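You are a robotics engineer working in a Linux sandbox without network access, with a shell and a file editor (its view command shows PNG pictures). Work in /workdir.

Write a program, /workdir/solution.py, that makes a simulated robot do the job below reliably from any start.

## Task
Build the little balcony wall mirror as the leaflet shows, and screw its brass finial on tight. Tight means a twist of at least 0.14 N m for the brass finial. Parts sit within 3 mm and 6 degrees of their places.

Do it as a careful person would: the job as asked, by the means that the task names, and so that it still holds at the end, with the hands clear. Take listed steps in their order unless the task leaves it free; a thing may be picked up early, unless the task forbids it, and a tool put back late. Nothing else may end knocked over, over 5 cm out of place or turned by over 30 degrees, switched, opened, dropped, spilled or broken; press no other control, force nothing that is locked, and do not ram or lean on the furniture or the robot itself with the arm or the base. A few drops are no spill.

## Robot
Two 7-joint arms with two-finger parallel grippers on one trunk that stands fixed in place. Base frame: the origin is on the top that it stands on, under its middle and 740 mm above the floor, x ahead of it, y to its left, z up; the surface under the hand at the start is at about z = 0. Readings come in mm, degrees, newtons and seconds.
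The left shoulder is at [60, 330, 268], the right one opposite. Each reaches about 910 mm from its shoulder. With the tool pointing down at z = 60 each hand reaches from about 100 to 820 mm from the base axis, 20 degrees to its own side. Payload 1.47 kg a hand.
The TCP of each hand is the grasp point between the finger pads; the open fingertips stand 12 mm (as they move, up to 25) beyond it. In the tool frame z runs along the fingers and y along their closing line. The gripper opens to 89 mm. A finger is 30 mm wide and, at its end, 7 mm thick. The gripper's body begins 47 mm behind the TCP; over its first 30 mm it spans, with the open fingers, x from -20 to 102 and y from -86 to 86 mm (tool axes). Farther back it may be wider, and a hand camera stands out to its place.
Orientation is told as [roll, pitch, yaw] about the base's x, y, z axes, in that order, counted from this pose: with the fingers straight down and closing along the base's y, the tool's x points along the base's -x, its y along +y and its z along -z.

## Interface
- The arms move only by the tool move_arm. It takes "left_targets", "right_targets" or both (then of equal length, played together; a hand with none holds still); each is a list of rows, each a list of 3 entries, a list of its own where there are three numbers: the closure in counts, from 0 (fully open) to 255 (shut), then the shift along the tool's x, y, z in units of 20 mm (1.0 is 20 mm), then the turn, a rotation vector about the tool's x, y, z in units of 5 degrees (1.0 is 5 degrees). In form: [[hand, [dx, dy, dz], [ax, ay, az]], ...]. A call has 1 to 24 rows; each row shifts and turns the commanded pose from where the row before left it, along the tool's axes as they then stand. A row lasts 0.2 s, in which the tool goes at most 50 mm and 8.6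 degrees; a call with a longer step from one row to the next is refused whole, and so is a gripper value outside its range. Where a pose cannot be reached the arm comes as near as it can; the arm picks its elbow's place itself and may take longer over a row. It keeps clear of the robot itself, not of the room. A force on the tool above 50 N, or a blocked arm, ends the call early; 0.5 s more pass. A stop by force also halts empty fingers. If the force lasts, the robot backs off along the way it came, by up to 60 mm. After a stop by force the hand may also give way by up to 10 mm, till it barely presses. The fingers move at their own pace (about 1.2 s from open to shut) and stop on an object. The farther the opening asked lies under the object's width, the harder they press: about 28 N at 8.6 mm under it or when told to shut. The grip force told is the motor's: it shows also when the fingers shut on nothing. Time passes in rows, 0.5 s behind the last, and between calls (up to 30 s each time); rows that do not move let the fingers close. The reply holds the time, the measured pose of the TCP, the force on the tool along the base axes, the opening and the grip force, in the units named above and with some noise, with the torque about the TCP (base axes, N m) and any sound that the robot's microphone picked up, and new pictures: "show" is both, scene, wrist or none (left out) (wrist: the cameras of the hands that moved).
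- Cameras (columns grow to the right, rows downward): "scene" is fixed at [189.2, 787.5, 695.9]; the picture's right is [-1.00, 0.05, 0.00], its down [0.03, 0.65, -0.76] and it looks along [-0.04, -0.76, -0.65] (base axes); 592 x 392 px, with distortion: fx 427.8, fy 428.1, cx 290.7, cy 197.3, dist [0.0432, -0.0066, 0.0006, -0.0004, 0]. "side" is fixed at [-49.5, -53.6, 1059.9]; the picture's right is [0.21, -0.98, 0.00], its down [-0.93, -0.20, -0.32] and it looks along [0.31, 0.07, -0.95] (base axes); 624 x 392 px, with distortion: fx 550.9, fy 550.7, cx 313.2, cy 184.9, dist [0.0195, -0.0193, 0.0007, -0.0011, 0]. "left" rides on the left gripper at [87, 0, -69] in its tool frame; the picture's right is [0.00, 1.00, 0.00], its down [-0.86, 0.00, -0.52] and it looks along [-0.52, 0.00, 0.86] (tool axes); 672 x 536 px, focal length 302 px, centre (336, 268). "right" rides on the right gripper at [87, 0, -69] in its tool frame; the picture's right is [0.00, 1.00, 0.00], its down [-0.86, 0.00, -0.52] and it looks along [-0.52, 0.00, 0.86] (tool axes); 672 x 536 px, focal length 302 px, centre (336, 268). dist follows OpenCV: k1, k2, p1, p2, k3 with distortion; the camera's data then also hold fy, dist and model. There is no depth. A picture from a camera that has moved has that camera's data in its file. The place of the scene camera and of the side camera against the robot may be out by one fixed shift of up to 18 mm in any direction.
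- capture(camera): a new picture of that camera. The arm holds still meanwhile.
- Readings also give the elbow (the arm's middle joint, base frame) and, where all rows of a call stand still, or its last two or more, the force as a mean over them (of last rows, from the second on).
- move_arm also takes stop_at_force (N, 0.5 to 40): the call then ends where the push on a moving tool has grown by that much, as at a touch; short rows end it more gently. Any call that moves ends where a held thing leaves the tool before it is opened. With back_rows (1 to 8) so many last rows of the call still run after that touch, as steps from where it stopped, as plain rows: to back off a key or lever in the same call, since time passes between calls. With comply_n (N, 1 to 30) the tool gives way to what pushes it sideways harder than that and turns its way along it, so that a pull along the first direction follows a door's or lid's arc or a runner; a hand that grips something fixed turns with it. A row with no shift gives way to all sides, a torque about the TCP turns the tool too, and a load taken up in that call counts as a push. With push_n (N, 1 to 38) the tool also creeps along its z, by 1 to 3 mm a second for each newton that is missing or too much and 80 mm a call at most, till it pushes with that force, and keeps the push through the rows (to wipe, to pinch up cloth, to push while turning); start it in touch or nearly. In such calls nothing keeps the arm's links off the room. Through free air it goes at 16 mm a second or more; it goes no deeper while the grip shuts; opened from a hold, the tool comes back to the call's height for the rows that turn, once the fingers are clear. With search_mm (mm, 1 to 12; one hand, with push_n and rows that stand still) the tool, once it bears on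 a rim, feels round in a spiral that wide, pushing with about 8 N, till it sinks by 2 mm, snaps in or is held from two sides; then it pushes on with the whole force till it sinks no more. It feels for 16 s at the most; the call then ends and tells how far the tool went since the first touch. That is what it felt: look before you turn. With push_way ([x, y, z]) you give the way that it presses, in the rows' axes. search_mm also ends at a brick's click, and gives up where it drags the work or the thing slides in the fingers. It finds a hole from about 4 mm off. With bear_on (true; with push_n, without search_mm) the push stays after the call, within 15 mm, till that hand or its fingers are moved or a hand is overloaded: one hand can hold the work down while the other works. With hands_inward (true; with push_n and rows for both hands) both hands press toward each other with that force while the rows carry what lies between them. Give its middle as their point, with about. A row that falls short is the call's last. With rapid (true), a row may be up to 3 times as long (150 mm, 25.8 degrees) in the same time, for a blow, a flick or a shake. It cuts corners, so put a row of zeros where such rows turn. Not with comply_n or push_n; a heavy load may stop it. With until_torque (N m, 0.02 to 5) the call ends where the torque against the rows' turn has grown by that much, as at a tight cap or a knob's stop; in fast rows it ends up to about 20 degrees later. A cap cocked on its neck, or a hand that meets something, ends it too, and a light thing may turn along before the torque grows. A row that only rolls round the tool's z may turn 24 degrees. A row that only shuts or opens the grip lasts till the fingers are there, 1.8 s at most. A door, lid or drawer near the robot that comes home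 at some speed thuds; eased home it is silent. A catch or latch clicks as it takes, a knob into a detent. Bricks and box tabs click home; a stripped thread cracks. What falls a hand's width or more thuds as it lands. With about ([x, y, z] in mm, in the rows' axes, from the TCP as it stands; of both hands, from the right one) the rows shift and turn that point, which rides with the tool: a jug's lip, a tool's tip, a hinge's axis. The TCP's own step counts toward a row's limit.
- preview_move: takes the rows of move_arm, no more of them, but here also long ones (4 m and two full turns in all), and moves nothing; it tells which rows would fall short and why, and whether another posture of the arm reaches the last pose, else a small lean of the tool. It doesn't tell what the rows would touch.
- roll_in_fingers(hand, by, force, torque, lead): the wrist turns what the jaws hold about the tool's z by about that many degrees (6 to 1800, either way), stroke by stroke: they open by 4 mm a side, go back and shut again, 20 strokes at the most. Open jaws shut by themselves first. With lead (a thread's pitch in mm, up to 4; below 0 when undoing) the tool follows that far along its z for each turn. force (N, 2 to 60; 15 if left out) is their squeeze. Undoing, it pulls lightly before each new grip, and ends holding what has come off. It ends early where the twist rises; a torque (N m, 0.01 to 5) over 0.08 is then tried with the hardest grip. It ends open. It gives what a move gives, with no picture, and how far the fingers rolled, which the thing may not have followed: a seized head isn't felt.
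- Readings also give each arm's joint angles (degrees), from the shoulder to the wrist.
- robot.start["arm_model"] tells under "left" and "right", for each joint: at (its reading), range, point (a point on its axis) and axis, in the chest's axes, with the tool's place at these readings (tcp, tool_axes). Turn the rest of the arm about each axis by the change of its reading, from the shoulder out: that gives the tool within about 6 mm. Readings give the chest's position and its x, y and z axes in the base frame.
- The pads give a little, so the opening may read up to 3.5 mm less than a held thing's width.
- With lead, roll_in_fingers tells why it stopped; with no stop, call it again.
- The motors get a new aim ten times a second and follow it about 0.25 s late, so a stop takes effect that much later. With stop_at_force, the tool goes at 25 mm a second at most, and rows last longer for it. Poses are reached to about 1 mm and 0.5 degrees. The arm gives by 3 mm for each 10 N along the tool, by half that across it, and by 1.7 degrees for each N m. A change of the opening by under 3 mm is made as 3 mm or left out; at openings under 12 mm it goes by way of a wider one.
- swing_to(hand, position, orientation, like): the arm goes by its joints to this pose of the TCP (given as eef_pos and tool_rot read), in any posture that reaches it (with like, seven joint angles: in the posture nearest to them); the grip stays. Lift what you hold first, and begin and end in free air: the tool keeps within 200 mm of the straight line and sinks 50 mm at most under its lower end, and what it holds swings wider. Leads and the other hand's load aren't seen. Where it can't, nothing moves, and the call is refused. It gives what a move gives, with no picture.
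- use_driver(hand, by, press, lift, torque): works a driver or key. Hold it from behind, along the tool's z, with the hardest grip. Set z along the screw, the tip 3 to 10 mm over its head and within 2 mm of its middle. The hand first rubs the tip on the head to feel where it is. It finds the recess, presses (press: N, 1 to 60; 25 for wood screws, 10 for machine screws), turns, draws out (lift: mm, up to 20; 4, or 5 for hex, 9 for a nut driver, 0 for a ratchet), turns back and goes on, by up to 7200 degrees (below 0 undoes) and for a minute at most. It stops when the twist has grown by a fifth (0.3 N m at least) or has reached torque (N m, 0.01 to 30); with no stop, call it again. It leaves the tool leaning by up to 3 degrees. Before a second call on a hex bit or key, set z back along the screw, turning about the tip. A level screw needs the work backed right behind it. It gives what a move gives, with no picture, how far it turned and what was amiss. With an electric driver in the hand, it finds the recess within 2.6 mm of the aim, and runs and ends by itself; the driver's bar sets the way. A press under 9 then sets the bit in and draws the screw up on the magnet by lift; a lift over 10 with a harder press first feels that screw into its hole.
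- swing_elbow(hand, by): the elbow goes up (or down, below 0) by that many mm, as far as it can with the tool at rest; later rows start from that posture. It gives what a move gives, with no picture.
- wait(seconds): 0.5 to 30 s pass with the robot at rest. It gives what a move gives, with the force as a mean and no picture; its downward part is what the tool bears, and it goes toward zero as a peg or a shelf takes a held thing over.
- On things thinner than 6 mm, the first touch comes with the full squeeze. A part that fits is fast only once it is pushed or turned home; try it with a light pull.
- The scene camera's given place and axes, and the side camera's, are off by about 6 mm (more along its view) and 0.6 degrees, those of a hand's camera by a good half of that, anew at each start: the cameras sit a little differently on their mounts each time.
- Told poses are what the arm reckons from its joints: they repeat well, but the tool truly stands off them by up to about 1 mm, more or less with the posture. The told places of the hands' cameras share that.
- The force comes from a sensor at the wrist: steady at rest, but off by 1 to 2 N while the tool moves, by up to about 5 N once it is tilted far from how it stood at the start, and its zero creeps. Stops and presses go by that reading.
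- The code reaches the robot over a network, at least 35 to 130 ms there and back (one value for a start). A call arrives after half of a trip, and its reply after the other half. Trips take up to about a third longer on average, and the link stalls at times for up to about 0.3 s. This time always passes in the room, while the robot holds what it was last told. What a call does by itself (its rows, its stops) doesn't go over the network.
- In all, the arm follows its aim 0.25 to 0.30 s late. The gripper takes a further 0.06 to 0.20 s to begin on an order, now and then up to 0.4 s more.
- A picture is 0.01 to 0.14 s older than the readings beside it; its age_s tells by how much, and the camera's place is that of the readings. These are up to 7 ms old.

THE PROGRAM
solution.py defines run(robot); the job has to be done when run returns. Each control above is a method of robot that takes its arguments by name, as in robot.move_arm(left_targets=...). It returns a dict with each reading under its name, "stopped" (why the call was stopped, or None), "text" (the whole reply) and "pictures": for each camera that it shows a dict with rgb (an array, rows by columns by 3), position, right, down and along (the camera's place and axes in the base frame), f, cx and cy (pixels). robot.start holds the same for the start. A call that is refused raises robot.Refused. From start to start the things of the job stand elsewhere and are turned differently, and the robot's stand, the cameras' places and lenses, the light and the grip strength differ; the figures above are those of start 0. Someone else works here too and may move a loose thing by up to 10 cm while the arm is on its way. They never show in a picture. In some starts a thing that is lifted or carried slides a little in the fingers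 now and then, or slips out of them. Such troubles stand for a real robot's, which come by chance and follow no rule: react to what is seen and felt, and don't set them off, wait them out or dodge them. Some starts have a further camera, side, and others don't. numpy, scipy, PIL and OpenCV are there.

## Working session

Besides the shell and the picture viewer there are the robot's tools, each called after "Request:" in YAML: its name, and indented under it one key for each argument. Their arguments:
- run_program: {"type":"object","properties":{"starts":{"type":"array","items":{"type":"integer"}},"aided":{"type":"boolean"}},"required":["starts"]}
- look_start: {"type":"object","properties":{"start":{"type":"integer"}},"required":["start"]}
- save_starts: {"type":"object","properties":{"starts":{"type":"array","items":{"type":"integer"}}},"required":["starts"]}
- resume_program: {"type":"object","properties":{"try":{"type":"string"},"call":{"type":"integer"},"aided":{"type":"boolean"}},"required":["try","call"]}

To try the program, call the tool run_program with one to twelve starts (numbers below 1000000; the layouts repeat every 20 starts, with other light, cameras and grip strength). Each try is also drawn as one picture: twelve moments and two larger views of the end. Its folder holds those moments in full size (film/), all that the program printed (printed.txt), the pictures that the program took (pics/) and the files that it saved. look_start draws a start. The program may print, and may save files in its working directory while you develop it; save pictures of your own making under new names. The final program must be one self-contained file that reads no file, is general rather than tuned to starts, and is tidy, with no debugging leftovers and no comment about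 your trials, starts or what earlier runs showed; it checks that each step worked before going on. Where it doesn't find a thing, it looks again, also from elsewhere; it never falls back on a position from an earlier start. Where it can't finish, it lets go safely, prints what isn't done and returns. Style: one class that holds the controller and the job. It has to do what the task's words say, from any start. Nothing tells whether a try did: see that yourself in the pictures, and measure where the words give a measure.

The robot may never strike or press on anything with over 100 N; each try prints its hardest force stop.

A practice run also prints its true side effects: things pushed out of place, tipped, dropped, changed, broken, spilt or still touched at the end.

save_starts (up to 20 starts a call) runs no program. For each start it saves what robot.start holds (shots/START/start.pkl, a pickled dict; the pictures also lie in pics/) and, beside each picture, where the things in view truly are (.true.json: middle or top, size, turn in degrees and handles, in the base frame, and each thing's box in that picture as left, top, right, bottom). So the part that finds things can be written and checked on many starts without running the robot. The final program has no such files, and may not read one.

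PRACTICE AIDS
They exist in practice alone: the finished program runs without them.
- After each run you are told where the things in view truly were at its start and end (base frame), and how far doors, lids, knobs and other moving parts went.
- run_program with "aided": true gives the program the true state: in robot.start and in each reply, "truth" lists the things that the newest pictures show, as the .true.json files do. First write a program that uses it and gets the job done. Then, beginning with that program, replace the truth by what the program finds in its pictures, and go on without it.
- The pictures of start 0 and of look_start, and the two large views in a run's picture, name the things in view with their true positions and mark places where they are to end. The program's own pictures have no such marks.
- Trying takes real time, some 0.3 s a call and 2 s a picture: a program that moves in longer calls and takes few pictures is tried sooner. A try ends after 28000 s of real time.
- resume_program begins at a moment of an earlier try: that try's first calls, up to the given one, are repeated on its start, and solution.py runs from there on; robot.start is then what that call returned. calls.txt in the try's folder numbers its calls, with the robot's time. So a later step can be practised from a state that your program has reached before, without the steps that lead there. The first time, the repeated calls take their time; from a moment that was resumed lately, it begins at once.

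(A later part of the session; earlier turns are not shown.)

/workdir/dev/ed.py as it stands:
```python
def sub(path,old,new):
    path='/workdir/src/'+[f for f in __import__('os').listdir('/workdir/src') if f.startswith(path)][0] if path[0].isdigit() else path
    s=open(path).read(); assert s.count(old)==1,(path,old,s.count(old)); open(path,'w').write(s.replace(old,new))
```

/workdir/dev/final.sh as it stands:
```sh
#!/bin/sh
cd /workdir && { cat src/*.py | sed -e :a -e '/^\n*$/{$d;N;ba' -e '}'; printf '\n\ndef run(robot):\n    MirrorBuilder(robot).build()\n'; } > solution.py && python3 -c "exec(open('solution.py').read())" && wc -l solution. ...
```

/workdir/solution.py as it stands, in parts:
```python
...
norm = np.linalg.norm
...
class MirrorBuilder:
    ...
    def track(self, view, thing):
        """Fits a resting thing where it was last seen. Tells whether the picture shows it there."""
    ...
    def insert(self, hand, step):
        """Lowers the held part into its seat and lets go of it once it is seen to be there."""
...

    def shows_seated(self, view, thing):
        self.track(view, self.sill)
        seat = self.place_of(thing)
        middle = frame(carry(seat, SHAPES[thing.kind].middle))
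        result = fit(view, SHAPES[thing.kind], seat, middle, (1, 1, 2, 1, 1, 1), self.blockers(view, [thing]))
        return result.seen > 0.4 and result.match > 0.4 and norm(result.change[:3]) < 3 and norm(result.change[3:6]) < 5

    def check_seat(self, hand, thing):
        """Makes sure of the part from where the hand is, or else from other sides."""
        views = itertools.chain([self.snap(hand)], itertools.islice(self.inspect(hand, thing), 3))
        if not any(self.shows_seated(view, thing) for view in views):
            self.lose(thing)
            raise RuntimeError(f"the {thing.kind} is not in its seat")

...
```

```bash
cd /workdir && sed -n 1,200p runs/055_start5/log.txt | cut -c1-260 | sed -n '25,75p'
```

```text
SETBACK #77 RuntimeError: forced | add add insert line_up line_up travel
==== STEP 0 short railing t103
#79 SEAT short railing False m0.00 s0.90 [0.0, 0.0, 0.0, 0.0, 0.0, 0.0, 0.0]
#83 SEAT short railing False m0.17 s0.85 [-0.1, -1.4, -0.4, -0.7, -0.0, -0.6, -0.2]
#86 SEAT short railing False m0.29 s0.84 [-0.2, -1.1, 0.7, -0.7, 0.3, -1.9, 0.5]
#90 SEAT short railing False m0.15 s0.79 [0.3, -0.0, -0.3, -0.6, 0.1, -0.7, -0.1]
SETBACK #90 RuntimeError: the short railing is not in its seat | add add check_seat
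==== STEP 0 short railing t122
plan left seat short railing [276.7 271.3   3.9] y-85.2 t0.2 1.1s 4 previews cost 8.5 tool [274.5 299.1  44.6] hd -85 lean -15 local [-27.9   0.   40.7]
plan right seat short railing [276.7 271.3   3.9] y-85.2 t0.2 2.4s 6 previews cost 22.1 tool [274.5 299.   49.3] hd -85 lean -10 local [-27.7   0.   45.4]
#106 review left 7.1s: leal:1.00 rait:1.00(e3,-0,0) cant:0.81 sils:0.74 canc:0.87 lonr:0.63 shor:0.97 shor:0.97(e4,0,0) pilp:0.82 pilp:0.79 domd:0.97 finf:0.94
#109 review left 9.2s: leal:1.00 rait:1.00(e3,-0,0) cant:0.81 sils:0.74 canc:0.87 lonr:0.61(e109,0,0) shor:0.97(e4,-0,0) pilp:0.81 pilp:0.92 domd:0.97 finf:0.94
plan left seat short railing [327.5 140.8  24.2] y-88.3 t94.4 0.0s 0 previews None
plan right seat short railing [327.5 140.8  24.2] y-88.3 t94.4 0.0s 0 previews None
plan left land short railing [327.5 140.8  24.2] y-88.3 t94.4 0.5s 4 previews cost 27.1 tool [305.9 165.1  46.8] hd -88 lean 0 local [-25.   24.1  19. ]
plan right land short railing [327.5 140.8  24.2] y-88.3 t94.4 0.6s 6 previews cost 26.1 tool [305.9 165.1  46.8] hd -88 lean 0 local [-25.   24.1  19. ]
#129 review right 6.8s: leal:1.00 rait:0.61(e5,-1,1) cant:0.81(e3,1,0) sils:0.95 canc:0.87 lonr:0.63(e7,0,1) shor:1.00 shor:0.76 pilp:0.92 pilp:0.75 domd:0.97(e3,0,0) finf:0.94
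#132 review right 5.6s: leal:1.00 rait:0.61(e5,-1,1) cant:0.81(e3,1,0) sils:0.98 canc:0.87 lonr:0.63(e7,0,1) shor:1.00 shor:0.85 pilp:0.92 pilp:0.75 domd:0.97(e3,0,0) finf:0.94
   #137 t198 move_arm {} -> [303.7 165.1  48.3] F [-0.5  0.1  1.9] gap 0.0 | stopped in row 1 (right hand): the held thing left the tool; the commanded pose is now the measured one | 
SETBACK #137 RuntimeError: the right hand is stopped on its way | add add fetch pick move
   #138 t199 move_arm {'stop_at_force': 10} -> [303.7 165.3  58.6] F [-0.5  0.1  0.2] gap 0.0 | stopped in row 3 (right hand): the held thing left the tool; the commanded pose is now the measured one | 
==== STEP 0 short railing t199
plan left seat short railing [277.7 271.5   4.1] y-85.3 t0.0 1.3s 8 previews cost 8.5 tool [275.4 299.3  44.8] hd -85 lean -15 local [-27.9   0.   40.7]
plan right seat short railing [277.7 271.5   4.1] y-85.3 t0.0 2.5s 4 previews cost 21.6 tool [275.4 299.2  49.5] hd -85 lean -10 local [-27.7   0.   45.4]
#154 review left 5.5s: leal:1.00 rait:1.00(e3,-0,0) cant:0.81 sils:0.98 canc:0.87 lonr:0.64 shor:0.98 pilp:0.79 pilp:0.77 domd:0.97(e3,0,0) finf:0.94
#157 review left 8.5s: leal:1.00 rait:1.00(e3,-0,0) cant:0.81 sils:0.98 canc:0.87 lonr:0.56 shor:0.92 pilp:0.91 pilp:0.77 domd:0.97(e3,0,0) finf:0.94
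#164 hold short railing m0.78 s1.00 m0.79 s1.00  [-0.0, 0.4, 0.0, 0.2, -0.1, -0.2] gap 5.9
FORCED DROP short railing #170 [-66. -17.  88.]
   #173 t244 wait {'seconds': 1.0} -> [ 400.8 -559.7  480.2] F [-0.2  0.5  0.5] gap 0.0 | None | 
SETBACK #173 RuntimeError: forced | add add insert line_up line_up travel
==== STEP 0 short railing t250
#176 SEAT short railing False m0.02 s0.90 [-0.3, -0.0, 0.0, 0.0, -0.1, 0.2, 0.0]
#180 SEAT short railing False m0.12 s0.85 [-0.0, -2.5, -1.2, 1.0, -0.0, 0.3, -0.1]
#183 SEAT short railing False m0.24 s0.82 [-0.1, -2.4, -1.1, -0.3, 0.2, -0.7, 0.2]
#187 SEAT short railing False m0.16 s0.79 [0.5, -0.1, -0.9, 0.0, 0.3, -0.0, -0.2]
SETBACK #187 RuntimeError: the short railing is not in its seat | add add check_seat
==== STEP 0 short railing t296
plan left seat short railing [345.9 145.8  29.1] y-85.8 t131.5 0.0s 0 previews None
plan right seat short railing [345.9 145.8  29.1] y-85.8 t131.5 0.0s 0 previews None
plan left land short railing [345.9 145.8  29.1] y-85.8 t131.5 0.1s 0 previews None
plan right land short railing [345.9 145.8  29.1] y-85.8 t131.5 0.1s 0 previews None
DRAG #189 [345.9 145.8  29.1] y-85.8 t131.5
Traceback (most recent call last):
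  File "solution.py", line 2199, in run
    if not b.persist(b.add,st,tries=9): break
           ~~~~~~~~~^^^^^^^^^^^^^^^^^^
  File "solution.py", line 2038, in persist
    action(*arguments)
    ~~~~~~^^^^^^^^^^^^
  File "solution.py", line 2134, in add
    log('==== STEP',i,step.kind,'t%.0f'%self.readings['time']); super().add(step)
```

```bash
cd /workdir && sed -n 1,200p runs/055_start0/log.txt | cut -c1-240 | sed -n '25,110p'
```

```text
SETBACK #78 RuntimeError: forced | add add insert line_up line_up travel
==== STEP 0 short railing t102
#80 SEAT short railing False m0.00 s0.90 [0.0, 0.0, 0.0, 0.0, 0.0, 0.0, 0.0]
#83 SEAT short railing False m0.00 s0.81 [0.0, 0.0, 0.0, 0.0, 0.0, 0.0, 0.0]
#86 SEAT short railing False m0.00 s0.81 [0.0, 0.0, 0.0, 0.0, 0.0, 0.0, 0.0]
#89 SEAT short railing False m0.00 s1.00 [0.0, 0.0, 0.0, 0.0, 0.0, 0.0, 0.0]
SETBACK #89 RuntimeError: the short railing is not in its seat | add add check_seat
==== STEP 0 short railing t116
plan left seat short railing [265.7 381.2   4.5] y-91.3 t0.1 0.5s 4 previews cost 5.0 tool [266.2 402.   44.8] hd -91 lean -10 local [-20.8   0.   40.3]
#99 review left 4.1s: leal:1.00 rait:0.99(e4,-0,0) cant:0.91 sils:0.88(e3,0,0) canc:0.99 lonr:0.60 shor:0.99 pilp:0.87(e5,0,0) pilp:0.78 domd:0.89 finf:0.83(e8,0,-90)
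#102 review left 4.5s: leal:1.00 rait:0.97(e5,-0,0) cant:0.91 sils:0.91 canc:0.99 lonr:0.63 shor:0.99 pilp:0.87(e5,0,0) pilp:0.83 domd:0.89 finf:0.83(e8,0,-90)
#109 hold short railing m0.92 s1.00 m0.92 s1.00  [-0.2, -0.5, -0.5, -0.0, -0.2, -0.1] gap 6.1
#116 hold short railing m0.83 s1.00 m0.82 s1.00  [-0.1, -0.1, 0.0, 0.1, 0.2, 0.0] gap 6.1
#116 sill True 0.98 [1.42, -0.27, -0.11, -0.05, -0.11, 0.29] z0.33
#119 hold short railing m0.93 s1.00 m0.94 s1.00  [0.0, 0.0, -0.1, -0.3, -0.3, -0.0] gap 6.1
#119 sill True 0.99 [-0.02, 0.36, -0.12, 0.1, 0.08, 0.06] z0.21
PRESS short railing short 0.6 at [351.3, -47.6, 55.7] F [0.2, -0.1, -0.2] T [0.02, 0.04, 0.0] #123
PRESS short railing short -0.0 at [351.4, -48.0, 53.2] F [0.0, -0.1, 0.0] T [0.02, 0.0, -0.01] #125
PRESS short railing short 4.7 at [350.5, -47.9, 50.4] F [0.0, 0.1, 0.5] T [0.0, 0.0, 0.0] #126
#127 hold short railing m0.88 s0.90 m0.88 s0.90  [-0.2, 0.1, 0.1, 0.1, -0.0, -0.0] gap 6.1
#131 SEAT short railing True m1.00 s0.90 [-0.1, -0.1, 0.3, -0.0, -0.5, -0.4, 0.3]
STASH 1 call 131
==== STEP 1 short railing t157
plan right seat short railing [ 354.  -101.2    3.2] y-113.6 t89.9 0.0s 0 previews None
plan left seat short railing [ 354.  -101.2    3.2] y-113.6 t89.9 0.0s 0 previews None
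plan right land short railing [ 354.  -101.2    3.2] y-113.6 t89.9 0.5s 8 previews cost 44.9 tool [ 368.2 -116.1   27.3] hd 66 lean 0 local [  8.  -24.1  19. ]
plan left land short railing [ 354.  -101.2    3.2] y-113.6 t89.9 0.4s 4 previews cost 45.2 tool [ 368.2 -116.1   27.3] hd 66 lean 0 local [  8.  -24.1  19. ]
#166 review right 4.1s: leal:0.99 rait:0.78 cant:0.93(e4,0,0) sils:0.88 canc:0.99 lonr:0.83 shor:0.79 pilp:0.87 pilp:0.83 domd:0.90 finf:0.93(e7,0,-90)
#169 review right 2.7s: leal:0.99 rait:0.78 cant:0.93(e4,0,0) sils:0.88 canc:0.99 lonr:0.83 shor:0.88 pilp:0.87 pilp:0.83 domd:0.90 finf:0.93(e7,0,-90)
#176 hold short railing m0.85 s1.00 m0.85 s1.00  [-0.1, -0.0, -0.0, 0.0, -0.0, -0.2] gap 38.1
#177 hold short railing m0.85 s1.00 m0.85 s1.00  [-0.0, 0.0, 0.0, -0.0, -0.0, -0.0] gap 38.1
leads_on False [ 343.5 -510.5   20.7] y-29.8 t89.9 0.9s
leads_on False [ 341.  -520.1   20.7] y0.2 t89.9 0.9s
leads_on False [ 376.5 -529.5   20.7] y150.2 t89.9 0.9s
leads_on False [ 360.1 -539.    20.7] y90.2 t89.9 0.8s
leads_on False [ 343.6 -529.5   20.7] y30.2 t89.9 0.8s
leads_on False [ 350.5 -503.6   20.7] y-59.8 t89.9 0.9s
leads_on False [ 350.5 -536.5   20.7] y60.2 t89.9 0.9s
leads_on False [ 379.  -519.9   20.7] y-179.8 t89.9 0.9s
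leads_on False [ 359.9 -501.    20.7] y-89.8 t89.9 0.9s
leads_on False [ 376.4 -510.5   20.7] y-149.8 t89.9 0.9s
leads_on False [ 369.5 -536.4   20.7] y120.2 t89.9 0.9s
leads_on False [ 369.5 -503.5   20.7] y-119.8 t89.9 0.9s
leads_on False [ 350.6 -536.5    3.2] y-29.8 t90.0 0.9s
leads_on False [ 343.6 -529.6    3.2] y-59.8 t90.0 0.9s
leads_on False [ 360.1 -539.     3.2] y0.2 t90.0 0.9s
leads_on False [ 341.  -520.1    3.2] y-89.8 t90.0 0.9s
leads_on False [ 369.6 -536.4    3.2] y30.2 t90.0 0.9s
leads_on False [ 343.5 -510.6    3.2] y-119.8 t90.0 0.9s
leads_on False [ 376.5 -529.4    3.2] y60.2 t90.0 1.0s
leads_on False [ 350.4 -503.6    3.2] y-149.8 t90.0 0.9s
leads_on False [ 379.  -519.9    3.2] y90.2 t90.0 0.9s
leads_on False [ 359.9 -501.     3.2] y-179.8 t90.0 0.9s
leads_on False [ 376.4 -510.4    3.2] y120.2 t90.0 1.0s
leads_on False [ 369.4 -503.5    3.2] y150.2 t90.0 1.0s
PRESS short railing short 5.0 at [350.2, -536.9, 37.5] F [-0.1, 0.0, 0.4] T [0.01, -0.09, 0.0] #184
#188 review right 2.2s: leal:0.96 rait:0.40 cant:0.85 sils:0.38 canc:0.99(e3,0,0) lonr:0.83(e3,-1,0) shor:0.90 pilp:0.87 pilp:0.83 domd:0.90 finf:0.93(e7,0,-90)
plan right seat short railing [ 345.4 -507.     2.6] y-119.7 t89.9 0.0s 0 previews None
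plan left seat short railing [ 345.4 -507.     2.6] y-119.7 t89.9 0.0s 0 previews None
plan right land short railing [ 345.4 -507.     2.6] y-119.7 t89.9 0.7s 4 previews cost 24.2 tool [ 349.5 -538.1   26.7] hd 60 lean -0 local [ 25.  -24.1  19. ]
plan left land short railing [ 345.4 -507.     2.6] y-119.7 t89.9 0.6s 0 previews None
#195 review right 2.1s: leal:0.96 rait:0.40 cant:0.97 sils:0.38 canc:0.99(e3,0,0) lonr:0.83(e3,-1,0) shor:0.82 pilp:0.87 pilp:0.83 domd:0.90 finf:0.93(e7,0,-90)
#198 review right 1.6s: leal:0.96 rait:0.40 cant:0.97 sils:0.38 canc:0.99(e3,0,0) lonr:0.83(e3,-1,0) shor:0.94 pilp:0.87 pilp:0.83 domd:0.90 finf:0.93(e7,0,-90)
#205 hold short railing m0.81 s1.00 m0.80 s1.00  [-0.1, -0.2, 0.0, 0.0, -0.0, -0.1] gap 38.1
#205 HANDOVER right
#210 hold short railing m0.77 s1.00 m0.79 s1.00  [-0.1, -0.1, -0.0, 0.0, 0.1, -0.0] gap 38.1
#220 HANDED left 6
#221 hold short railing m0.89 s1.00 m0.89 s1.00  [-0.3, -0.0, -0.0, -0.2, 0.1, 0.0] gap 6.1
leads_on True [460. 120.   0.] y30.1 t0.1 0.0s
PRESS short railing short 5.2 at [439.5, 107.2, 38.8] F [0.0, 0.1, 0.6] T [-0.01, 0.02, 0.0] #227
#231 review left 2.1s: leal:0.96 rait:0.40(e4,0,0) cant:0.97 sils:0.38 canc:0.99(e3,0,0) lonr:0.83(e3,-1,0) shor:0.96 pilp:0.87 pilp:0.83 domd:0.90 finf:0.93(e7,0,-90)
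plan left seat short railing [460.4 119.2  -0.2] y30.2 t0.4 0.1s 4 previews cost 2.6 tool [451.5 114.1  38.9] hd 30 lean -0 local [-10.    0.   39.2]
#238 review left 2.3s: leal:0.96 rait:0.40(e4,0,0) cant:0.97 sils:0.38 canc:0.99(e3,0,0) lonr:0.83(e3,-1,0) shor:0.94 pilp:0.87 pilp:0.83 domd:0.90 finf:0.93(e7,0,-90)
#241 review left 1.1s: leal:0.96 rait:0.40(e4,0,0) cant:0.97 sils:0.38 canc:0.99(e3,0,0) lonr:0.83(e3,-1,0) shor:0.99 pilp:0.87 pilp:0.83 domd:0.90 finf:0.93(e7,0,-90)
#248 hold short railing m0.89 s1.00 m0.89 s1.00  [0.0, 0.0, 0.1, 0.0, 0.0, 0.0] gap 6.1
FORCED DROP short railing #250 [213. -62. 360.]
   #251 t344 move_arm {} -> [260.4 220.1 399.7] F [ 0.   0.3 -0.1] gap 20.1 | None | heard: thud
   #253 t347 wait {'seconds': 1.0} -> [ 399.8 -560.   480. ] F [-0.4  0.3 -0.3] gap 54.1 | None | 
SETBACK #253 RuntimeError: forced | add add insert line_up line_up locate look_from travel
==== STEP 1 short railing t347
plan left seat short railing [293.1 201.9  -0.4] y-1.3 t0.0 0.1s 4 previews cost 4.4 tool [277.1 202.3  38.8] hd -1 lean 0 local [-16.    0.   39.2]
#267 review left 9.5s: leal:1.00 rait:0.85(e3,-0,0) cant:0.97 sils:0.94 canc:0.99(e3,0,0) lonr:0.65 shor:0.78(e17,180,-67) pilp:0.84 pilp:0.83(e3,0,0) domd:0.90 finf:0.93(e7,0,-90)
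plan left seat short railing [273.1 201.7  -0.1] y178.8 t0.0 0.1s 4 previews cost 4.1 tool [289.1 201.4  39.1] hd -181 lean 0 local [-16.    0.   39.2]
#275 review left 6.4s: leal:1.00 rait:0.82(e4,-0,0) cant:0.97 sils:0.96 canc:0.99(e3,0,0) lonr:0.58(e3,-0,0) shor:0.59(e17,180,-67) pilp:0.86(e3,0,0) pilp:0.83 domd:0.90 finf:0.93(e7,0,-90)
plan left seat short railing [270.6 201.9   0.1] y-1.0 t0.0 0.2s 4 previews cost 4.1 tool [251.6 202.2  39.3] hd -1 lean 0 local [-19.    0.   39.2]
#283 review left 10.0s: leal:1.00 rait:0.83(e3,-0,0) cant:0.97 sils:0.84 canc:0.99(e3,0,0) lonr:0.62 shor:0.74(e17,180,-67) pilp:0.86 pilp:0.83 domd:0.90 finf:0.93(e7,0,-90)
```

```bash
cd /workdir && python3 - <<'E'
import sys; sys.path.insert(0,'dev')
from ed import sub
sub('70','''    def shows_seated(self, view, thing):
        self.track(view, self.sill)''','''    def shows_seated(self, view, thing):
        """Whether the picture shows the part in its seat or plainly beside it; None where it does not tell."""
        self.track(view, self.sill)''')
sub('70','''        return result.seen > 0.4 and result.match > 0.4 and norm(result.change[:3]) < 3 and norm(result.change[3:6]) < 5
''','''        seated = norm(result.change[:3]) < 3 and norm(result.change[3:6]) < 5
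        return seated if result.seen > 0.4 and result.match > (0.4 if seated else 0.8) else None
''')
sub('70','''        if not any(self.shows_seated(view, thing) for view in views):
''','''        verdicts = (self.shows_seated(view, thing) for view in views)
        if not next((verdict for verdict in verdicts if verdict is not None), False):
''')
E
dev/final.sh; awk 'length>120{print FILENAME": "FNR": "length}' solution.py; python3 -m pyflakes solution.py 2>&1 | head; cp solution.py dev/final_056.py; rm -rf src_056; cp -r src src_056; grep -n "open(\|truth\|pickle" solution.py | head
```

```text
2063 solution.py
python3.13: No module named pyflakes
```

Request:
run_program:
  starts: [100,101,102,103,104,105,106,107,108,109,110,111]

```text
start 100: the program ran to its end; ended at 772 s after 708 calls; force stops 0; side effects: none; picture: runs/056_start100/film.png
truly, at the start (base frame, mm): mirror wall sill middle [303.0, 3.0, 88.0], turned 111.0 degrees; short railing middle [266.0, 381.0, 24.0], turned -91.0 degrees; short railing middle [264.0, 285.0, 24.0], turned -91.0 degrees; long railing middle [325.0, 332.0, 24.0], turned -91.0 degrees; turned pillar middle [213.0, 375.0, 66.0], turned -91.0 degrees; turned pillar middle [211.0, 295.0, 66.0], turned -91.0 degrees; red canopy middle [356.0, -262.0, 16.0], turned -91.0 degrees; white dome middle [247.0, -237.0, 19.0], turned 76.0 degrees; brass finial middle [101.0, -181.0, 10.0], turned -151.0 degrees; railing tray middle [270.0, 333.0, 8.0], turned -91.0 degrees; balcony mirror leaflet middle [589.0, -231.0, 133.0], turned -95.0 degrees; canopy tray middle [317.0, -262.0, 7.0], turned -91.0 degrees
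truly, at the end (base frame, mm): mirror wall sill middle [307.0, 2.0, 88.0], turned 111.0 degrees; short railing middle [288.0, 66.0, 30.0], turned -159.0 degrees; short railing middle [335.0, -57.0, 30.0], turned -159.0 degrees; long railing middle [334.0, 12.0, 30.0], turned 111.0 degrees; turned pillar middle [297.0, 48.0, 68.0], turned -66.0 degrees; turned pillar middle [329.0, -38.0, 68.0], turned -136.0 degrees; red canopy middle [303.0, 1.0, 129.0], turned 111.0 degrees; white dome middle [296.0, -1.0, 154.0], turned 103.0 degrees; brass finial middle [296.0, -2.0, 183.0], turned 101.0 degrees
The mirror is built and its finial is tight.

start 101: the program ran to its end; ended at 873 s after 748 calls; force stops 0; side effects: none; picture: runs/056_start101/film.png
truly, at the start (base frame, mm): mirror wall sill middle [255.0, 125.0, 88.0], turned 40.0 degrees; short railing middle [311.0, 471.0, 24.0], turned -90.0 degrees; short railing middle [312.0, 375.0, 24.0], turned -90.0 degrees; long railing middle [371.0, 423.0, 24.0], turned -90.0 degrees; turned pillar middle [258.0, 463.0, 66.0], turned -90.0 degrees; turned pillar middle [258.0, 383.0, 66.0], turned -90.0 degrees; red canopy middle [349.0, -150.0, 16.0], turned -90.0 degrees; white dome middle [242.0, -87.0, 19.0], turned 47.0 degrees; brass finial middle [122.0, -172.0, 10.0], turned 62.0 degrees; balcony mirror leaflet middle [536.0, -101.0, 133.0], turned -87.0 degrees; railing tray middle [316.0, 423.0, 8.0], turned -90.0 degrees; canopy tray middle [310.0, -150.0, 7.0], turned -90.0 degrees
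truly, at the end (base frame, mm): mirror wall sill middle [260.0, 127.0, 88.0], turned 40.0 degrees; short railing middle [213.0, 81.0, 30.0], turned 130.0 degrees; short railing middle [314.0, 166.0, 30.0], turned 130.0 degrees; long railing middle [279.0, 105.0, 30.0], turned -140.0 degrees; turned pillar middle [300.0, 151.0, 68.0], turned 38.0 degrees; turned pillar middle [230.0, 93.0, 68.0], turned -5.0 degrees; red canopy middle [258.0, 130.0, 129.0], turned 39.0 degrees; white dome middle [253.0, 136.0, 154.0], turned 24.0 degrees; brass finial middle [253.0, 136.0, 183.0], turned 67.0 degrees
Setback: the right hand falls short.
The mirror is built and its finial is tight.

start 102: the program ran to its end; ended at 823 s after 756 calls; force stops 0; side effects: none; picture: runs/056_start102/film.png
truly, at the start (base frame, mm): mirror wall sill middle [255.0, 89.0, 88.0], turned 79.0 degrees; short railing middle [251.0, 412.0, 24.0], turned -101.0 degrees; short railing middle [233.0, 318.0, 24.0], turned -101.0 degrees; long railing middle [300.0, 353.0, 24.0], turned -101.0 degrees; turned pillar middle [197.0, 414.0, 66.0], turned -101.0 degrees; turned pillar middle [182.0, 335.0, 66.0], turned -101.0 degrees; red canopy middle [304.0, -222.0, 16.0], turned -91.0 degrees; white dome middle [39.0, -208.0, 14.0], turned 51.0 degrees; brass finial middle [122.0, -161.0, 10.0], turned -119.0 degrees; balcony mirror leaflet middle [492.0, -254.0, 133.0], turned -94.0 degrees; canopy tray middle [265.0, -222.0, 7.0], turned -91.0 degrees
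truly, at the end (base frame, mm): mirror wall sill middle [253.0, 86.0, 88.0], turned 76.0 degrees; short railing middle [242.0, 21.0, 30.0], turned 166.0 degrees; short railing middle [274.0, 149.0, 30.0], turned 166.0 degrees; long railing middle [282.0, 80.0, 30.0], turned 76.0 degrees; turned pillar middle [249.0, 40.0, 68.0], turned -170.0 degrees; turned pillar middle [271.0, 129.0, 68.0], turned -48.0 degrees; red canopy middle [250.0, 87.0, 129.0], turned 76.0 degrees; white dome middle [242.0, 89.0, 154.0], turned -44.0 degrees; brass finial middle [243.0, 89.0, 183.0], turned 108.0 degrees
The mirror is built and its finial is tight.

start 103: the program ran to its end; ended at 812 s after 722 calls; force stops 0; side effects: none; picture: runs/056_start103/film.png
truly, at the start (base frame, mm): mirror wall sill middle [288.0, -112.0, 88.0], turned -9.0 degrees; short railing middle [297.0, 276.0, 24.0], turned -100.0 degrees; short railing middle [281.0, 181.0, 24.0], turned -100.0 degrees; long railing middle [348.0, 218.0, 24.0], turned -100.0 degrees; turned pillar middle [244.0, 277.0, 66.0], turned -100.0 degrees; turned pillar middle [230.0, 198.0, 66.0], turned -100.0 degrees; red canopy middle [349.0, -350.0, 16.0], turned -90.0 degrees; white dome middle [175.0, -386.0, 14.0], turned -127.0 degrees; brass finial middle [257.0, -361.0, 15.0], turned 31.0 degrees; balcony mirror leaflet middle [587.0, -346.0, 133.0], turned -86.0 degrees; canopy tray middle [310.0, -350.0, 7.0], turned -90.0 degrees; railing tray middle [294.0, 228.0, 8.0], turned -100.0 degrees
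truly, at the end (base frame, mm): mirror wall sill middle [284.0, -122.0, 88.0], turned -10.0 degrees; short railing middle [348.0, -139.0, 30.0], turned 80.0 degrees; short railing middle [218.0, -115.0, 30.0], turned 80.0 degrees; long railing middle [279.0, -150.0, 30.0], turned 170.0 degrees; turned pillar middle [238.0, -120.0, 68.0], turned 115.0 degrees; turned pillar middle [328.0, -137.0, 68.0], turned 52.0 degrees; red canopy middle [285.0, -118.0, 129.0], turned -10.0 degrees; white dome middle [286.0, -111.0, 154.0], turned -151.0 degrees; brass finial middle [286.0, -111.0, 183.0], turned 144.0 degrees
The mirror is built and its finial is tight.

start 104: the program ran to its end; ended at 758 s after 658 calls; force stops 0; side effects: none; picture: runs/056_start104/film.png
truly, at the start (base frame, mm): mirror wall sill middle [235.0, 5.0, 88.0], turned -115.0 degrees; short railing middle [309.0, 324.0, 24.0], turned -91.0 degrees; short railing middle [308.0, 228.0, 24.0], turned -91.0 degrees; long railing middle [369.0, 276.0, 24.0], turned -91.0 degrees; turned pillar middle [256.0, 317.0, 66.0], turned -91.0 degrees; turned pillar middle [255.0, 237.0, 66.0], turned -91.0 degrees; red canopy middle [298.0, -227.0, 16.0], turned 7.0 degrees; white dome middle [140.0, -251.0, 14.0], turned -164.0 degrees; brass finial middle [248.0, -305.0, 21.0], turned -90.0 degrees; balcony mirror leaflet middle [590.0, -204.0, 133.0], turned -98.0 degrees; canopy tray middle [310.0, -250.0, 7.0], turned -90.0 degrees; railing tray middle [314.0, 276.0, 8.0], turned -91.0 degrees
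truly, at the end (base frame, mm): mirror wall sill middle [230.0, 6.0, 88.0], turned -116.0 degrees; short railing middle [254.0, 68.0, 30.0], turned -26.0 degrees; short railing middle [197.0, -51.0, 30.0], turned -26.0 degrees; long railing middle [204.0, 19.0, 30.0], turned -116.0 degrees; turned pillar middle [244.0, 51.0, 68.0], turned 18.0 degrees; turned pillar middle [204.0, -32.0, 68.0], turned -65.0 degrees; red canopy middle [234.0, 5.0, 129.0], turned -116.0 degrees; white dome middle [241.0, 1.0, 154.0], turned -80.0 degrees; brass finial middle [240.0, 1.0, 183.0], turned 24.0 degrees
The mirror is built and its finial is tight.

start 105: the program ran to its end; ended at 787 s after 674 calls; force stops 0; side effects: none; picture: runs/056_start105/film.png
truly, at the start (base frame, mm): mirror wall sill middle [267.0, 106.0, 88.0], turned -175.0 degrees; short railing middle [270.0, 367.0, 24.0], turned -85.0 degrees; short railing middle [278.0, 272.0, 24.0], turned -85.0 degrees; long railing middle [334.0, 324.0, 24.0], turned -85.0 degrees; turned pillar middle [218.0, 355.0, 66.0], turned -85.0 degrees; turned pillar middle [224.0, 275.0, 66.0], turned -85.0 degrees; red canopy middle [349.0, -250.0, 16.0], turned -90.0 degrees; white dome middle [118.0, -194.0, 14.0], turned -102.0 degrees; brass finial middle [248.0, -305.0, 21.0], turned -90.0 degrees; railing tray middle [279.0, 320.0, 8.0], turned -85.0 degrees; balcony mirror leaflet middle [592.0, -224.0, 133.0], turned -96.0 degrees; canopy tray middle [310.0, -250.0, 7.0], turned -90.0 degrees
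truly, at the end (base frame, mm): mirror wall sill middle [264.0, 103.0, 88.0], turned -178.0 degrees; short railing middle [330.0, 111.0, 30.0], turned -87.0 degrees; short railing middle [198.0, 105.0, 30.0], turned -87.0 degrees; long railing middle [263.0, 132.0, 30.0], turned 2.0 degrees; turned pillar middle [218.0, 108.0, 68.0], turned -7.0 degrees; turned pillar middle [310.0, 112.0, 68.0], turned -55.0 degrees; red canopy middle [264.0, 99.0, 129.0], turned -178.0 degrees; white dome middle [265.0, 92.0, 154.0], turned 2.0 degrees; brass finial middle [265.0, 92.0, 183.0], turned -9.0 degrees
The mirror is built and its finial is tight.

start 106: the program ran to its end; ended at 820 s after 694 calls; force stops 0; side effects: none; picture: runs/056_start106/film.png
truly, at the start (base frame, mm): mirror wall sill middle [233.0, 60.0, 88.0], turned -156.0 degrees; short railing middle [264.0, 485.0, 24.0], turned -90.0 degrees; short railing middle [264.0, 389.0, 24.0], turned -90.0 degrees; long railing middle [324.0, 436.0, 24.0], turned -90.0 degrees; turned pillar middle [211.0, 477.0, 66.0], turned -90.0 degrees; turned pillar middle [211.0, 397.0, 66.0], turned -90.0 degrees; red canopy middle [299.0, -150.0, 16.0], turned -90.0 degrees; white dome middle [204.0, -105.0, 19.0], turned -90.0 degrees; brass finial middle [116.0, -88.0, 10.0], turned -7.0 degrees; balcony mirror leaflet middle [520.0, -133.0, 133.0], turned -89.0 degrees; railing tray middle [269.0, 437.0, 8.0], turned -90.0 degrees; canopy tray middle [260.0, -150.0, 7.0], turned -90.0 degrees
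truly, at the end (base frame, mm): mirror wall sill middle [235.0, 68.0, 88.0], turned -158.0 degrees; short railing middle [172.0, 48.0, 30.0], turned -69.0 degrees; short railing middle [295.0, 97.0, 30.0], turned -68.0 degrees; long railing middle [225.0, 95.0, 30.0], turned -158.0 degrees; turned pillar middle [190.0, 57.0, 68.0], turned -166.0 degrees; turned pillar middle [275.0, 92.0, 68.0], turned -24.0 degrees; red canopy middle [237.0, 65.0, 129.0], turned -158.0 degrees; white dome middle [239.0, 58.0, 154.0], turned 17.0 degrees; brass finial middle [239.0, 58.0, 183.0], turned 64.0 degrees
The mirror is built and its finial is tight.

start 107: the program ran to its end; ended at 790 s after 709 calls; force stops 0; side effects: none; picture: runs/056_start107/film.png
truly, at the start (base frame, mm): mirror wall sill middle [333.0, 62.0, 88.0], turned 73.0 degrees; short railing middle [304.0, 351.0, 24.0], turned -103.0 degrees; short railing middle [282.0, 257.0, 24.0], turned -103.0 degrees; long railing middle [352.0, 290.0, 24.0], turned -103.0 degrees; turned pillar middle [251.0, 355.0, 66.0], turned -103.0 degrees; turned pillar middle [232.0, 277.0, 66.0], turned -103.0 degrees; red canopy middle [353.0, -187.0, 16.0], turned -90.0 degrees; white dome middle [39.0, -141.0, 14.0], turned -75.0 degrees; brass finial middle [59.0, -231.0, 10.0], turned -71.0 degrees; balcony mirror leaflet middle [549.0, -224.0, 133.0], turned -93.0 degrees; canopy tray middle [314.0, -187.0, 7.0], turned -90.0 degrees; railing tray middle [298.0, 303.0, 8.0], turned -103.0 degrees
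truly, at the end (base frame, mm): mirror wall sill middle [277.0, 62.0, 88.0], turned 75.0 degrees; short railing middle [299.0, 125.0, 30.0], turned 164.0 degrees; short railing middle [264.0, -3.0, 30.0], turned 164.0 degrees; long railing middle [305.0, 54.0, 30.0], turned 75.0 degrees; turned pillar middle [271.0, 17.0, 68.0], turned -178.0 degrees; turned pillar middle [296.0, 105.0, 68.0], turned -110.0 degrees; red canopy middle [273.0, 64.0, 129.0], turned 75.0 degrees; white dome middle [266.0, 66.0, 154.0], turned -132.0 degrees; brass finial middle [266.0, 65.0, 183.0], turned -107.0 degrees
The mirror is built and its finial is tight.

start 108: the program ran to its end; ended at 943 s after 860 calls; force stops 0; side effects: none; picture: runs/056_start108/film.png
truly, at the start (base frame, mm): mirror wall sill middle [209.0, 34.0, 88.0], turned -103.0 degrees; short railing middle [216.0, 325.0, 24.0], turned -90.0 degrees; short railing middle [216.0, 229.0, 24.0], turned -90.0 degrees; long railing middle [276.0, 277.0, 24.0], turned -90.0 degrees; turned pillar middle [163.0, 317.0, 66.0], turned -90.0 degrees; turned pillar middle [163.0, 237.0, 66.0], turned -90.0 degrees; red canopy middle [299.0, -250.0, 16.0], turned -90.0 degrees; white dome middle [204.0, -205.0, 19.0], turned -90.0 degrees; brass finial middle [67.0, -214.0, 10.0], turned -168.0 degrees; balcony mirror leaflet middle [534.0, -229.0, 133.0], turned -80.0 degrees; railing tray middle [221.0, 277.0, 8.0], turned -90.0 degrees; canopy tray middle [260.0, -250.0, 7.0], turned -90.0 degrees
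truly, at the end (base frame, mm): mirror wall sill middle [213.0, 32.0, 88.0], turned -104.0 degrees; short railing middle [192.0, -31.0, 30.0], turned -14.0 degrees; short railing middle [224.0, 97.0, 30.0], turned -14.0 degrees; long railing middle [185.0, 38.0, 30.0], turned -104.0 degrees; turned pillar middle [195.0, -11.0, 68.0], turned 132.0 degrees; turned pillar middle [218.0, 78.0, 68.0], turned 132.0 degrees; red canopy middle [217.0, 30.0, 129.0], turned -104.0 degrees; white dome middle [223.0, 29.0, 154.0], turned -75.0 degrees; brass finial middle [224.0, 29.0, 183.0], turned -141.0 degrees
Setback: the pillar does not go into its seat.
The mirror is built and its finial is tight.

start 109: the program ran to its end; ended at 1028 s after 854 calls; force stops 0; side effects: none; picture: runs/056_start109/film.png
truly, at the start (base frame, mm): mirror wall sill middle [258.0, 0.0, 88.0], turned 12.0 degrees; short railing middle [288.0, 469.0, 24.0], turned -80.0 degrees; short railing middle [304.0, 374.0, 24.0], turned -80.0 degrees; long railing middle [355.0, 432.0, 24.0], turned -80.0 degrees; turned pillar middle [237.0, 452.0, 66.0], turned -80.0 degrees; turned pillar middle [250.0, 373.0, 66.0], turned -80.0 degrees; red canopy middle [339.0, -192.0, 16.0], turned -90.0 degrees; white dome middle [228.0, -118.0, 19.0], turned 12.0 degrees; brass finial middle [154.0, -189.0, 10.0], turned 140.0 degrees; balcony mirror leaflet middle [570.0, -166.0, 133.0], turned -102.0 degrees; railing tray middle [301.0, 422.0, 8.0], turned -80.0 degrees; canopy tray middle [300.0, -192.0, 7.0], turned -90.0 degrees
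truly, at the end (base frame, mm): mirror wall sill middle [262.0, -3.0, 88.0], turned 12.0 degrees; short railing middle [198.0, -21.0, 30.0], turned 101.0 degrees; short railing middle [328.0, 5.0, 30.0], turned 101.0 degrees; long railing middle [268.0, -32.0, 30.0], turned 11.0 degrees; turned pillar middle [308.0, -1.0, 68.0], turned 12.0 degrees; turned pillar middle [218.0, -19.0, 68.0], turned 129.0 degrees; red canopy middle [261.0, 1.0, 129.0], turned 12.0 degrees; white dome middle [260.0, 8.0, 154.0], turned 71.0 degrees; brass finial middle [259.0, 7.0, 183.0], turned 4.0 degrees
Setback: the left hand is stopped on its way.
Setback: the left hand is stopped on its way.
The mirror is built and its finial is tight.

start 110: the program ran to its end; ended at 1587 s after 1451 calls; force stops 0; side effects: none; picture: runs/056_start110/film.png
truly, at the start (base frame, mm): mirror wall sill middle [251.0, 0.0, 88.0], turned 121.0 degrees; short railing middle [282.0, 384.0, 24.0], turned -79.0 degrees; short railing middle [300.0, 290.0, 24.0], turned -79.0 degrees; long railing middle [350.0, 348.0, 24.0], turned -79.0 degrees; turned pillar middle [231.0, 366.0, 66.0], turned -79.0 degrees; turned pillar middle [247.0, 287.0, 66.0], turned -79.0 degrees; red canopy middle [349.0, -250.0, 16.0], turned -90.0 degrees; white dome middle [254.0, -205.0, 19.0], turned -90.0 degrees; brass finial middle [171.0, -197.0, 10.0], turned -111.0 degrees; balcony mirror leaflet middle [563.0, -248.0, 133.0], turned -84.0 degrees; railing tray middle [296.0, 338.0, 8.0], turned -79.0 degrees; canopy tray middle [310.0, -250.0, 7.0], turned -90.0 degrees
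truly, at the end (base frame, mm): mirror wall sill middle [238.0, 2.0, 88.0], turned 117.0 degrees; short railing middle [212.0, 63.0, 30.0], turned -152.0 degrees; short railing middle [273.0, -54.0, 30.0], turned -152.0 degrees; long railing middle [263.0, 15.0, 30.0], turned -63.0 degrees; turned pillar middle [265.0, -36.0, 68.0], turned -124.0 degrees; turned pillar middle [223.0, 46.0, 68.0], turned -45.0 degrees; red canopy middle [234.0, 0.0, 129.0], turned 117.0 degrees; white dome middle [228.0, -3.0, 154.0], turned -99.0 degrees; brass finial middle [228.0, -3.0, 183.0], turned 117.0 degrees
Setback: the long railing does not go into its seat.
Setback: the finial is not where it seems to be.
Setback: the finial is not where it seems to be.
Setback: the finial is not where it seems to be.
Setback: the finial is not where it seems to be.
The mirror is built and its finial is tight.

start 111: the program ran to its end; ended at 858 s after 737 calls; force stops 0; side effects: none; picture: runs/056_start111/film.png
truly, at the start (base frame, mm): mirror wall sill middle [265.0, 66.0, 88.0], turned -162.0 degrees; short railing middle [287.0, 371.0, 24.0], turned -102.0 degrees; short railing middle [266.0, 277.0, 24.0], turned -102.0 degrees; long railing middle [335.0, 311.0, 24.0], turned -102.0 degrees; turned pillar middle [233.0, 374.0, 66.0], turned -102.0 degrees; turned pillar middle [216.0, 296.0, 66.0], turned -102.0 degrees; red canopy middle [350.0, -204.0, 16.0], turned -90.0 degrees; white dome middle [160.0, -156.0, 14.0], turned 112.0 degrees; brass finial middle [91.0, -161.0, 10.0], turned 42.0 degrees; balcony mirror leaflet middle [572.0, -155.0, 133.0], turned -88.0 degrees; canopy tray middle [311.0, -204.0, 7.0], turned -90.0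 degrees; railing tray middle [281.0, 323.0, 8.0], turned -102.0 degrees
truly, at the end (base frame, mm): mirror wall sill middle [268.0, 65.0, 88.0], turned -163.0 degrees; short railing middle [330.0, 89.0, 30.0], turned -73.0 degrees; short railing middle [203.0, 50.0, 30.0], turned -73.0 degrees; long railing middle [259.0, 92.0, 30.0], turned -163.0 degrees; turned pillar middle [310.0, 85.0, 68.0], turned -71.0 degrees; turned pillar middle [222.0, 58.0, 68.0], turned 11.0 degrees; red canopy middle [269.0, 61.0, 129.0], turned -163.0 degrees; white dome middle [271.0, 54.0, 154.0], turned 12.0 degrees; brass finial middle [271.0, 54.0, 183.0], turned 101.0 degrees
Setback: the left hand cannot come down to the seat of the short railing.
Setback: the left hand finds no way to the seat of the short railing.
The mirror is built and its finial is tight.
```

View /workdir/runs/056_start110/film.png

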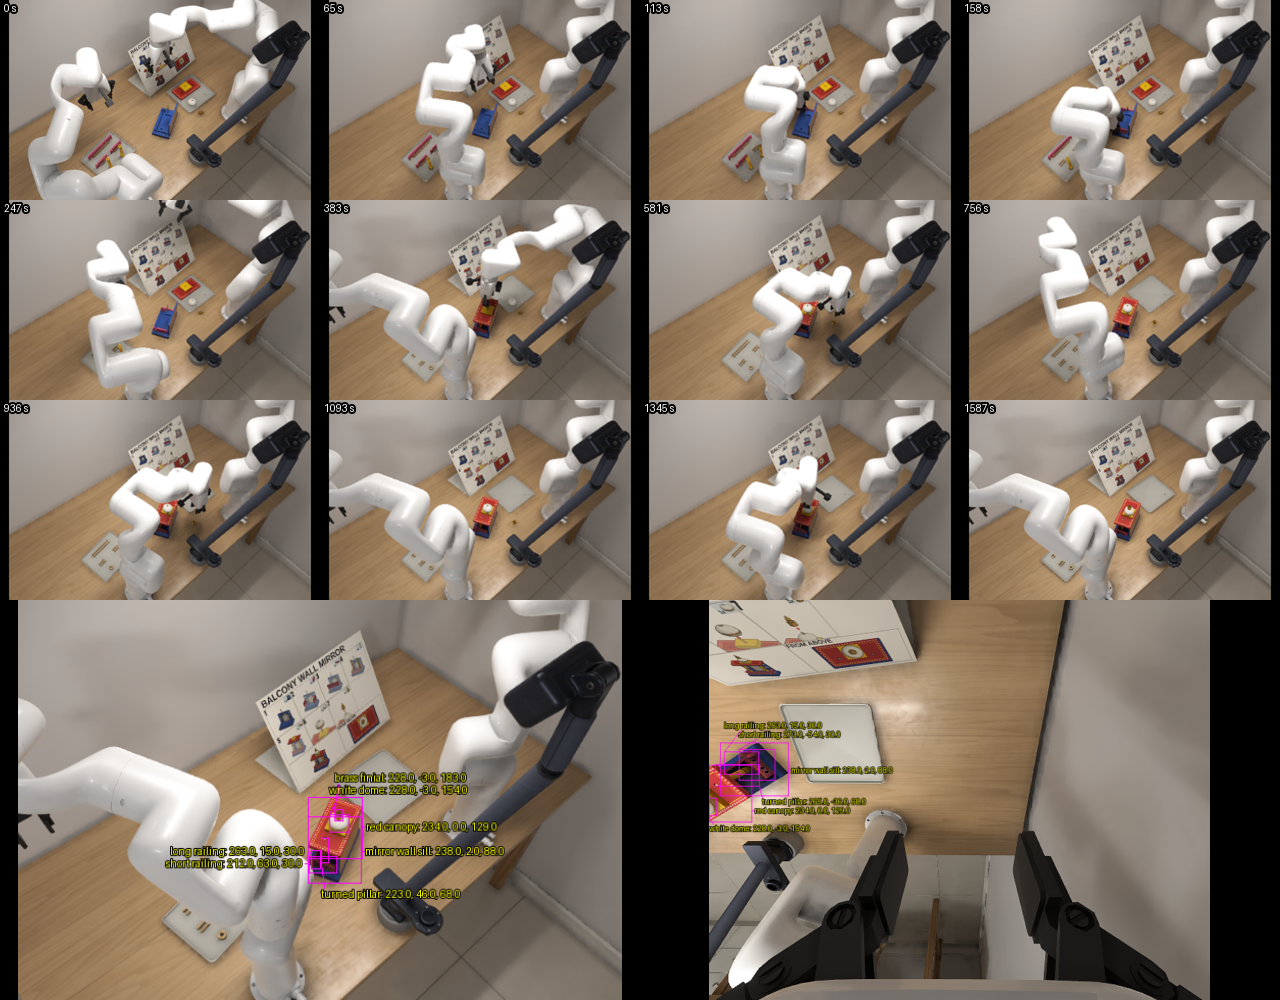

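View /workdir/runs/056_start107/film.png

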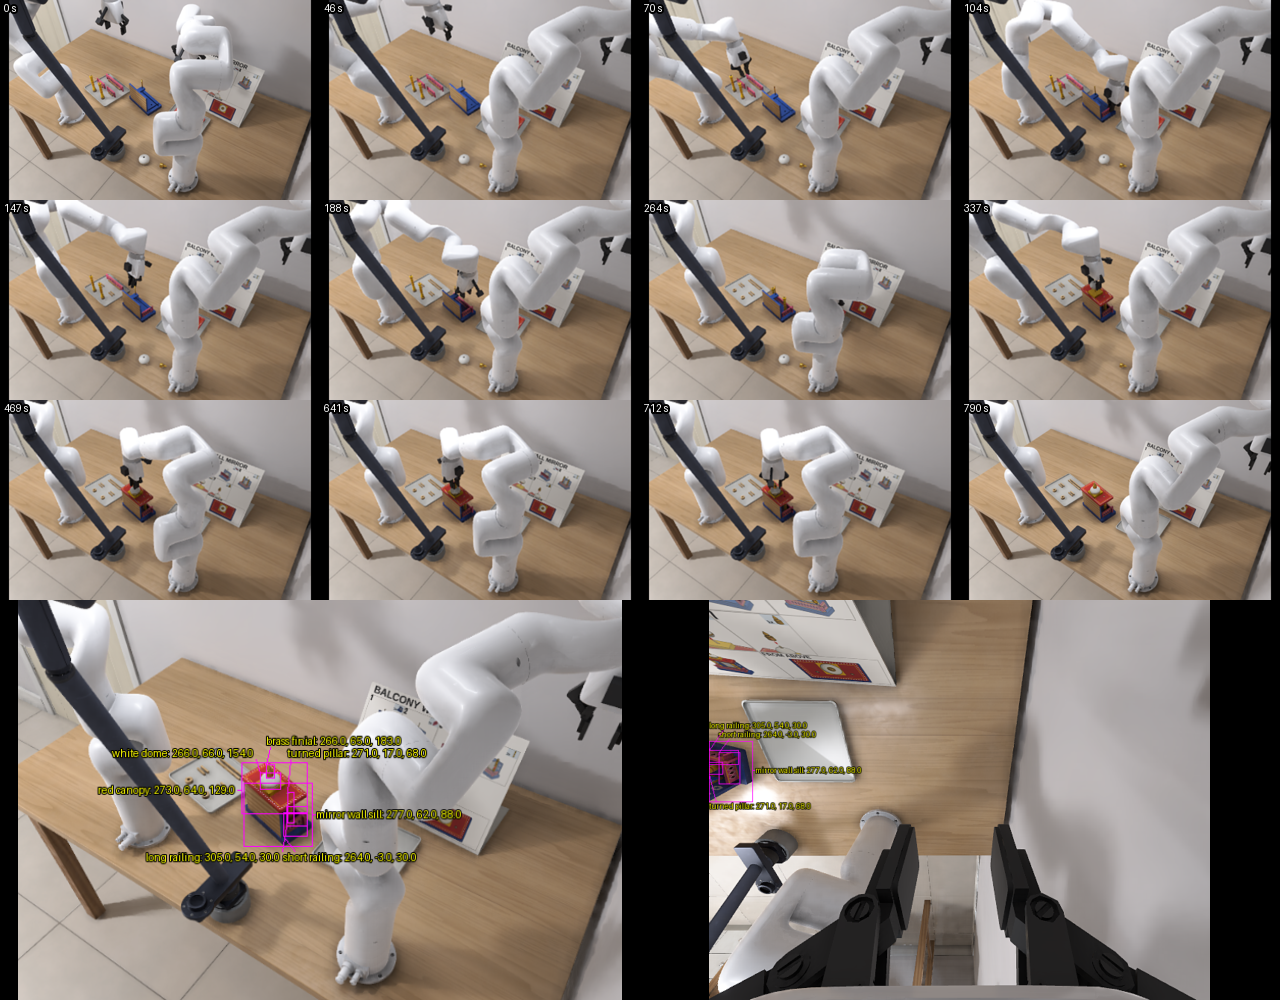

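```bash
cd /workdir; ls runs/056_start110; head -5 runs/056_start110/calls.txt | cut -c1-300; for s in 100 101 102 103 104 105 106 107 108 109 110 111; do echo "== $s: $(grep -c -i 'thud' runs/056_start$s/calls.txt) thud, $(grep -c -i 'left the tool' runs/056_start$s/calls.txt) left, $(grep -c -i 'crack' runs/056_start$s/calls.txt) crack"; done
```

```text
calls.txt
film
film.png
pics
printed.txt
solution.py
1 0.1 s preview_move
2 3.1 s swing_to
3 3.2 s preview_move
4 4.8 s swing_to
5 4.9 s capture
== 100: 0 thud, 0 left, 0 crack
== 101: 0 thud, 0 left, 0 crack
== 102: 0 thud, 0 left, 0 crack
== 103: 0 thud, 0 left, 0 crack
== 104: 0 thud, 0 left, 0 crack
== 105: 0 thud, 0 left, 0 crack
== 106: 0 thud, 0 left, 0 crack
== 107: 0 thud, 0 left, 0 crack
== 108: 0 thud, 0 left, 0 crack
== 109: 0 thud, 0 left, 0 crack
== 110: 0 thud, 0 left, 0 crack
== 111: 0 thud, 0 left, 0 crack
```

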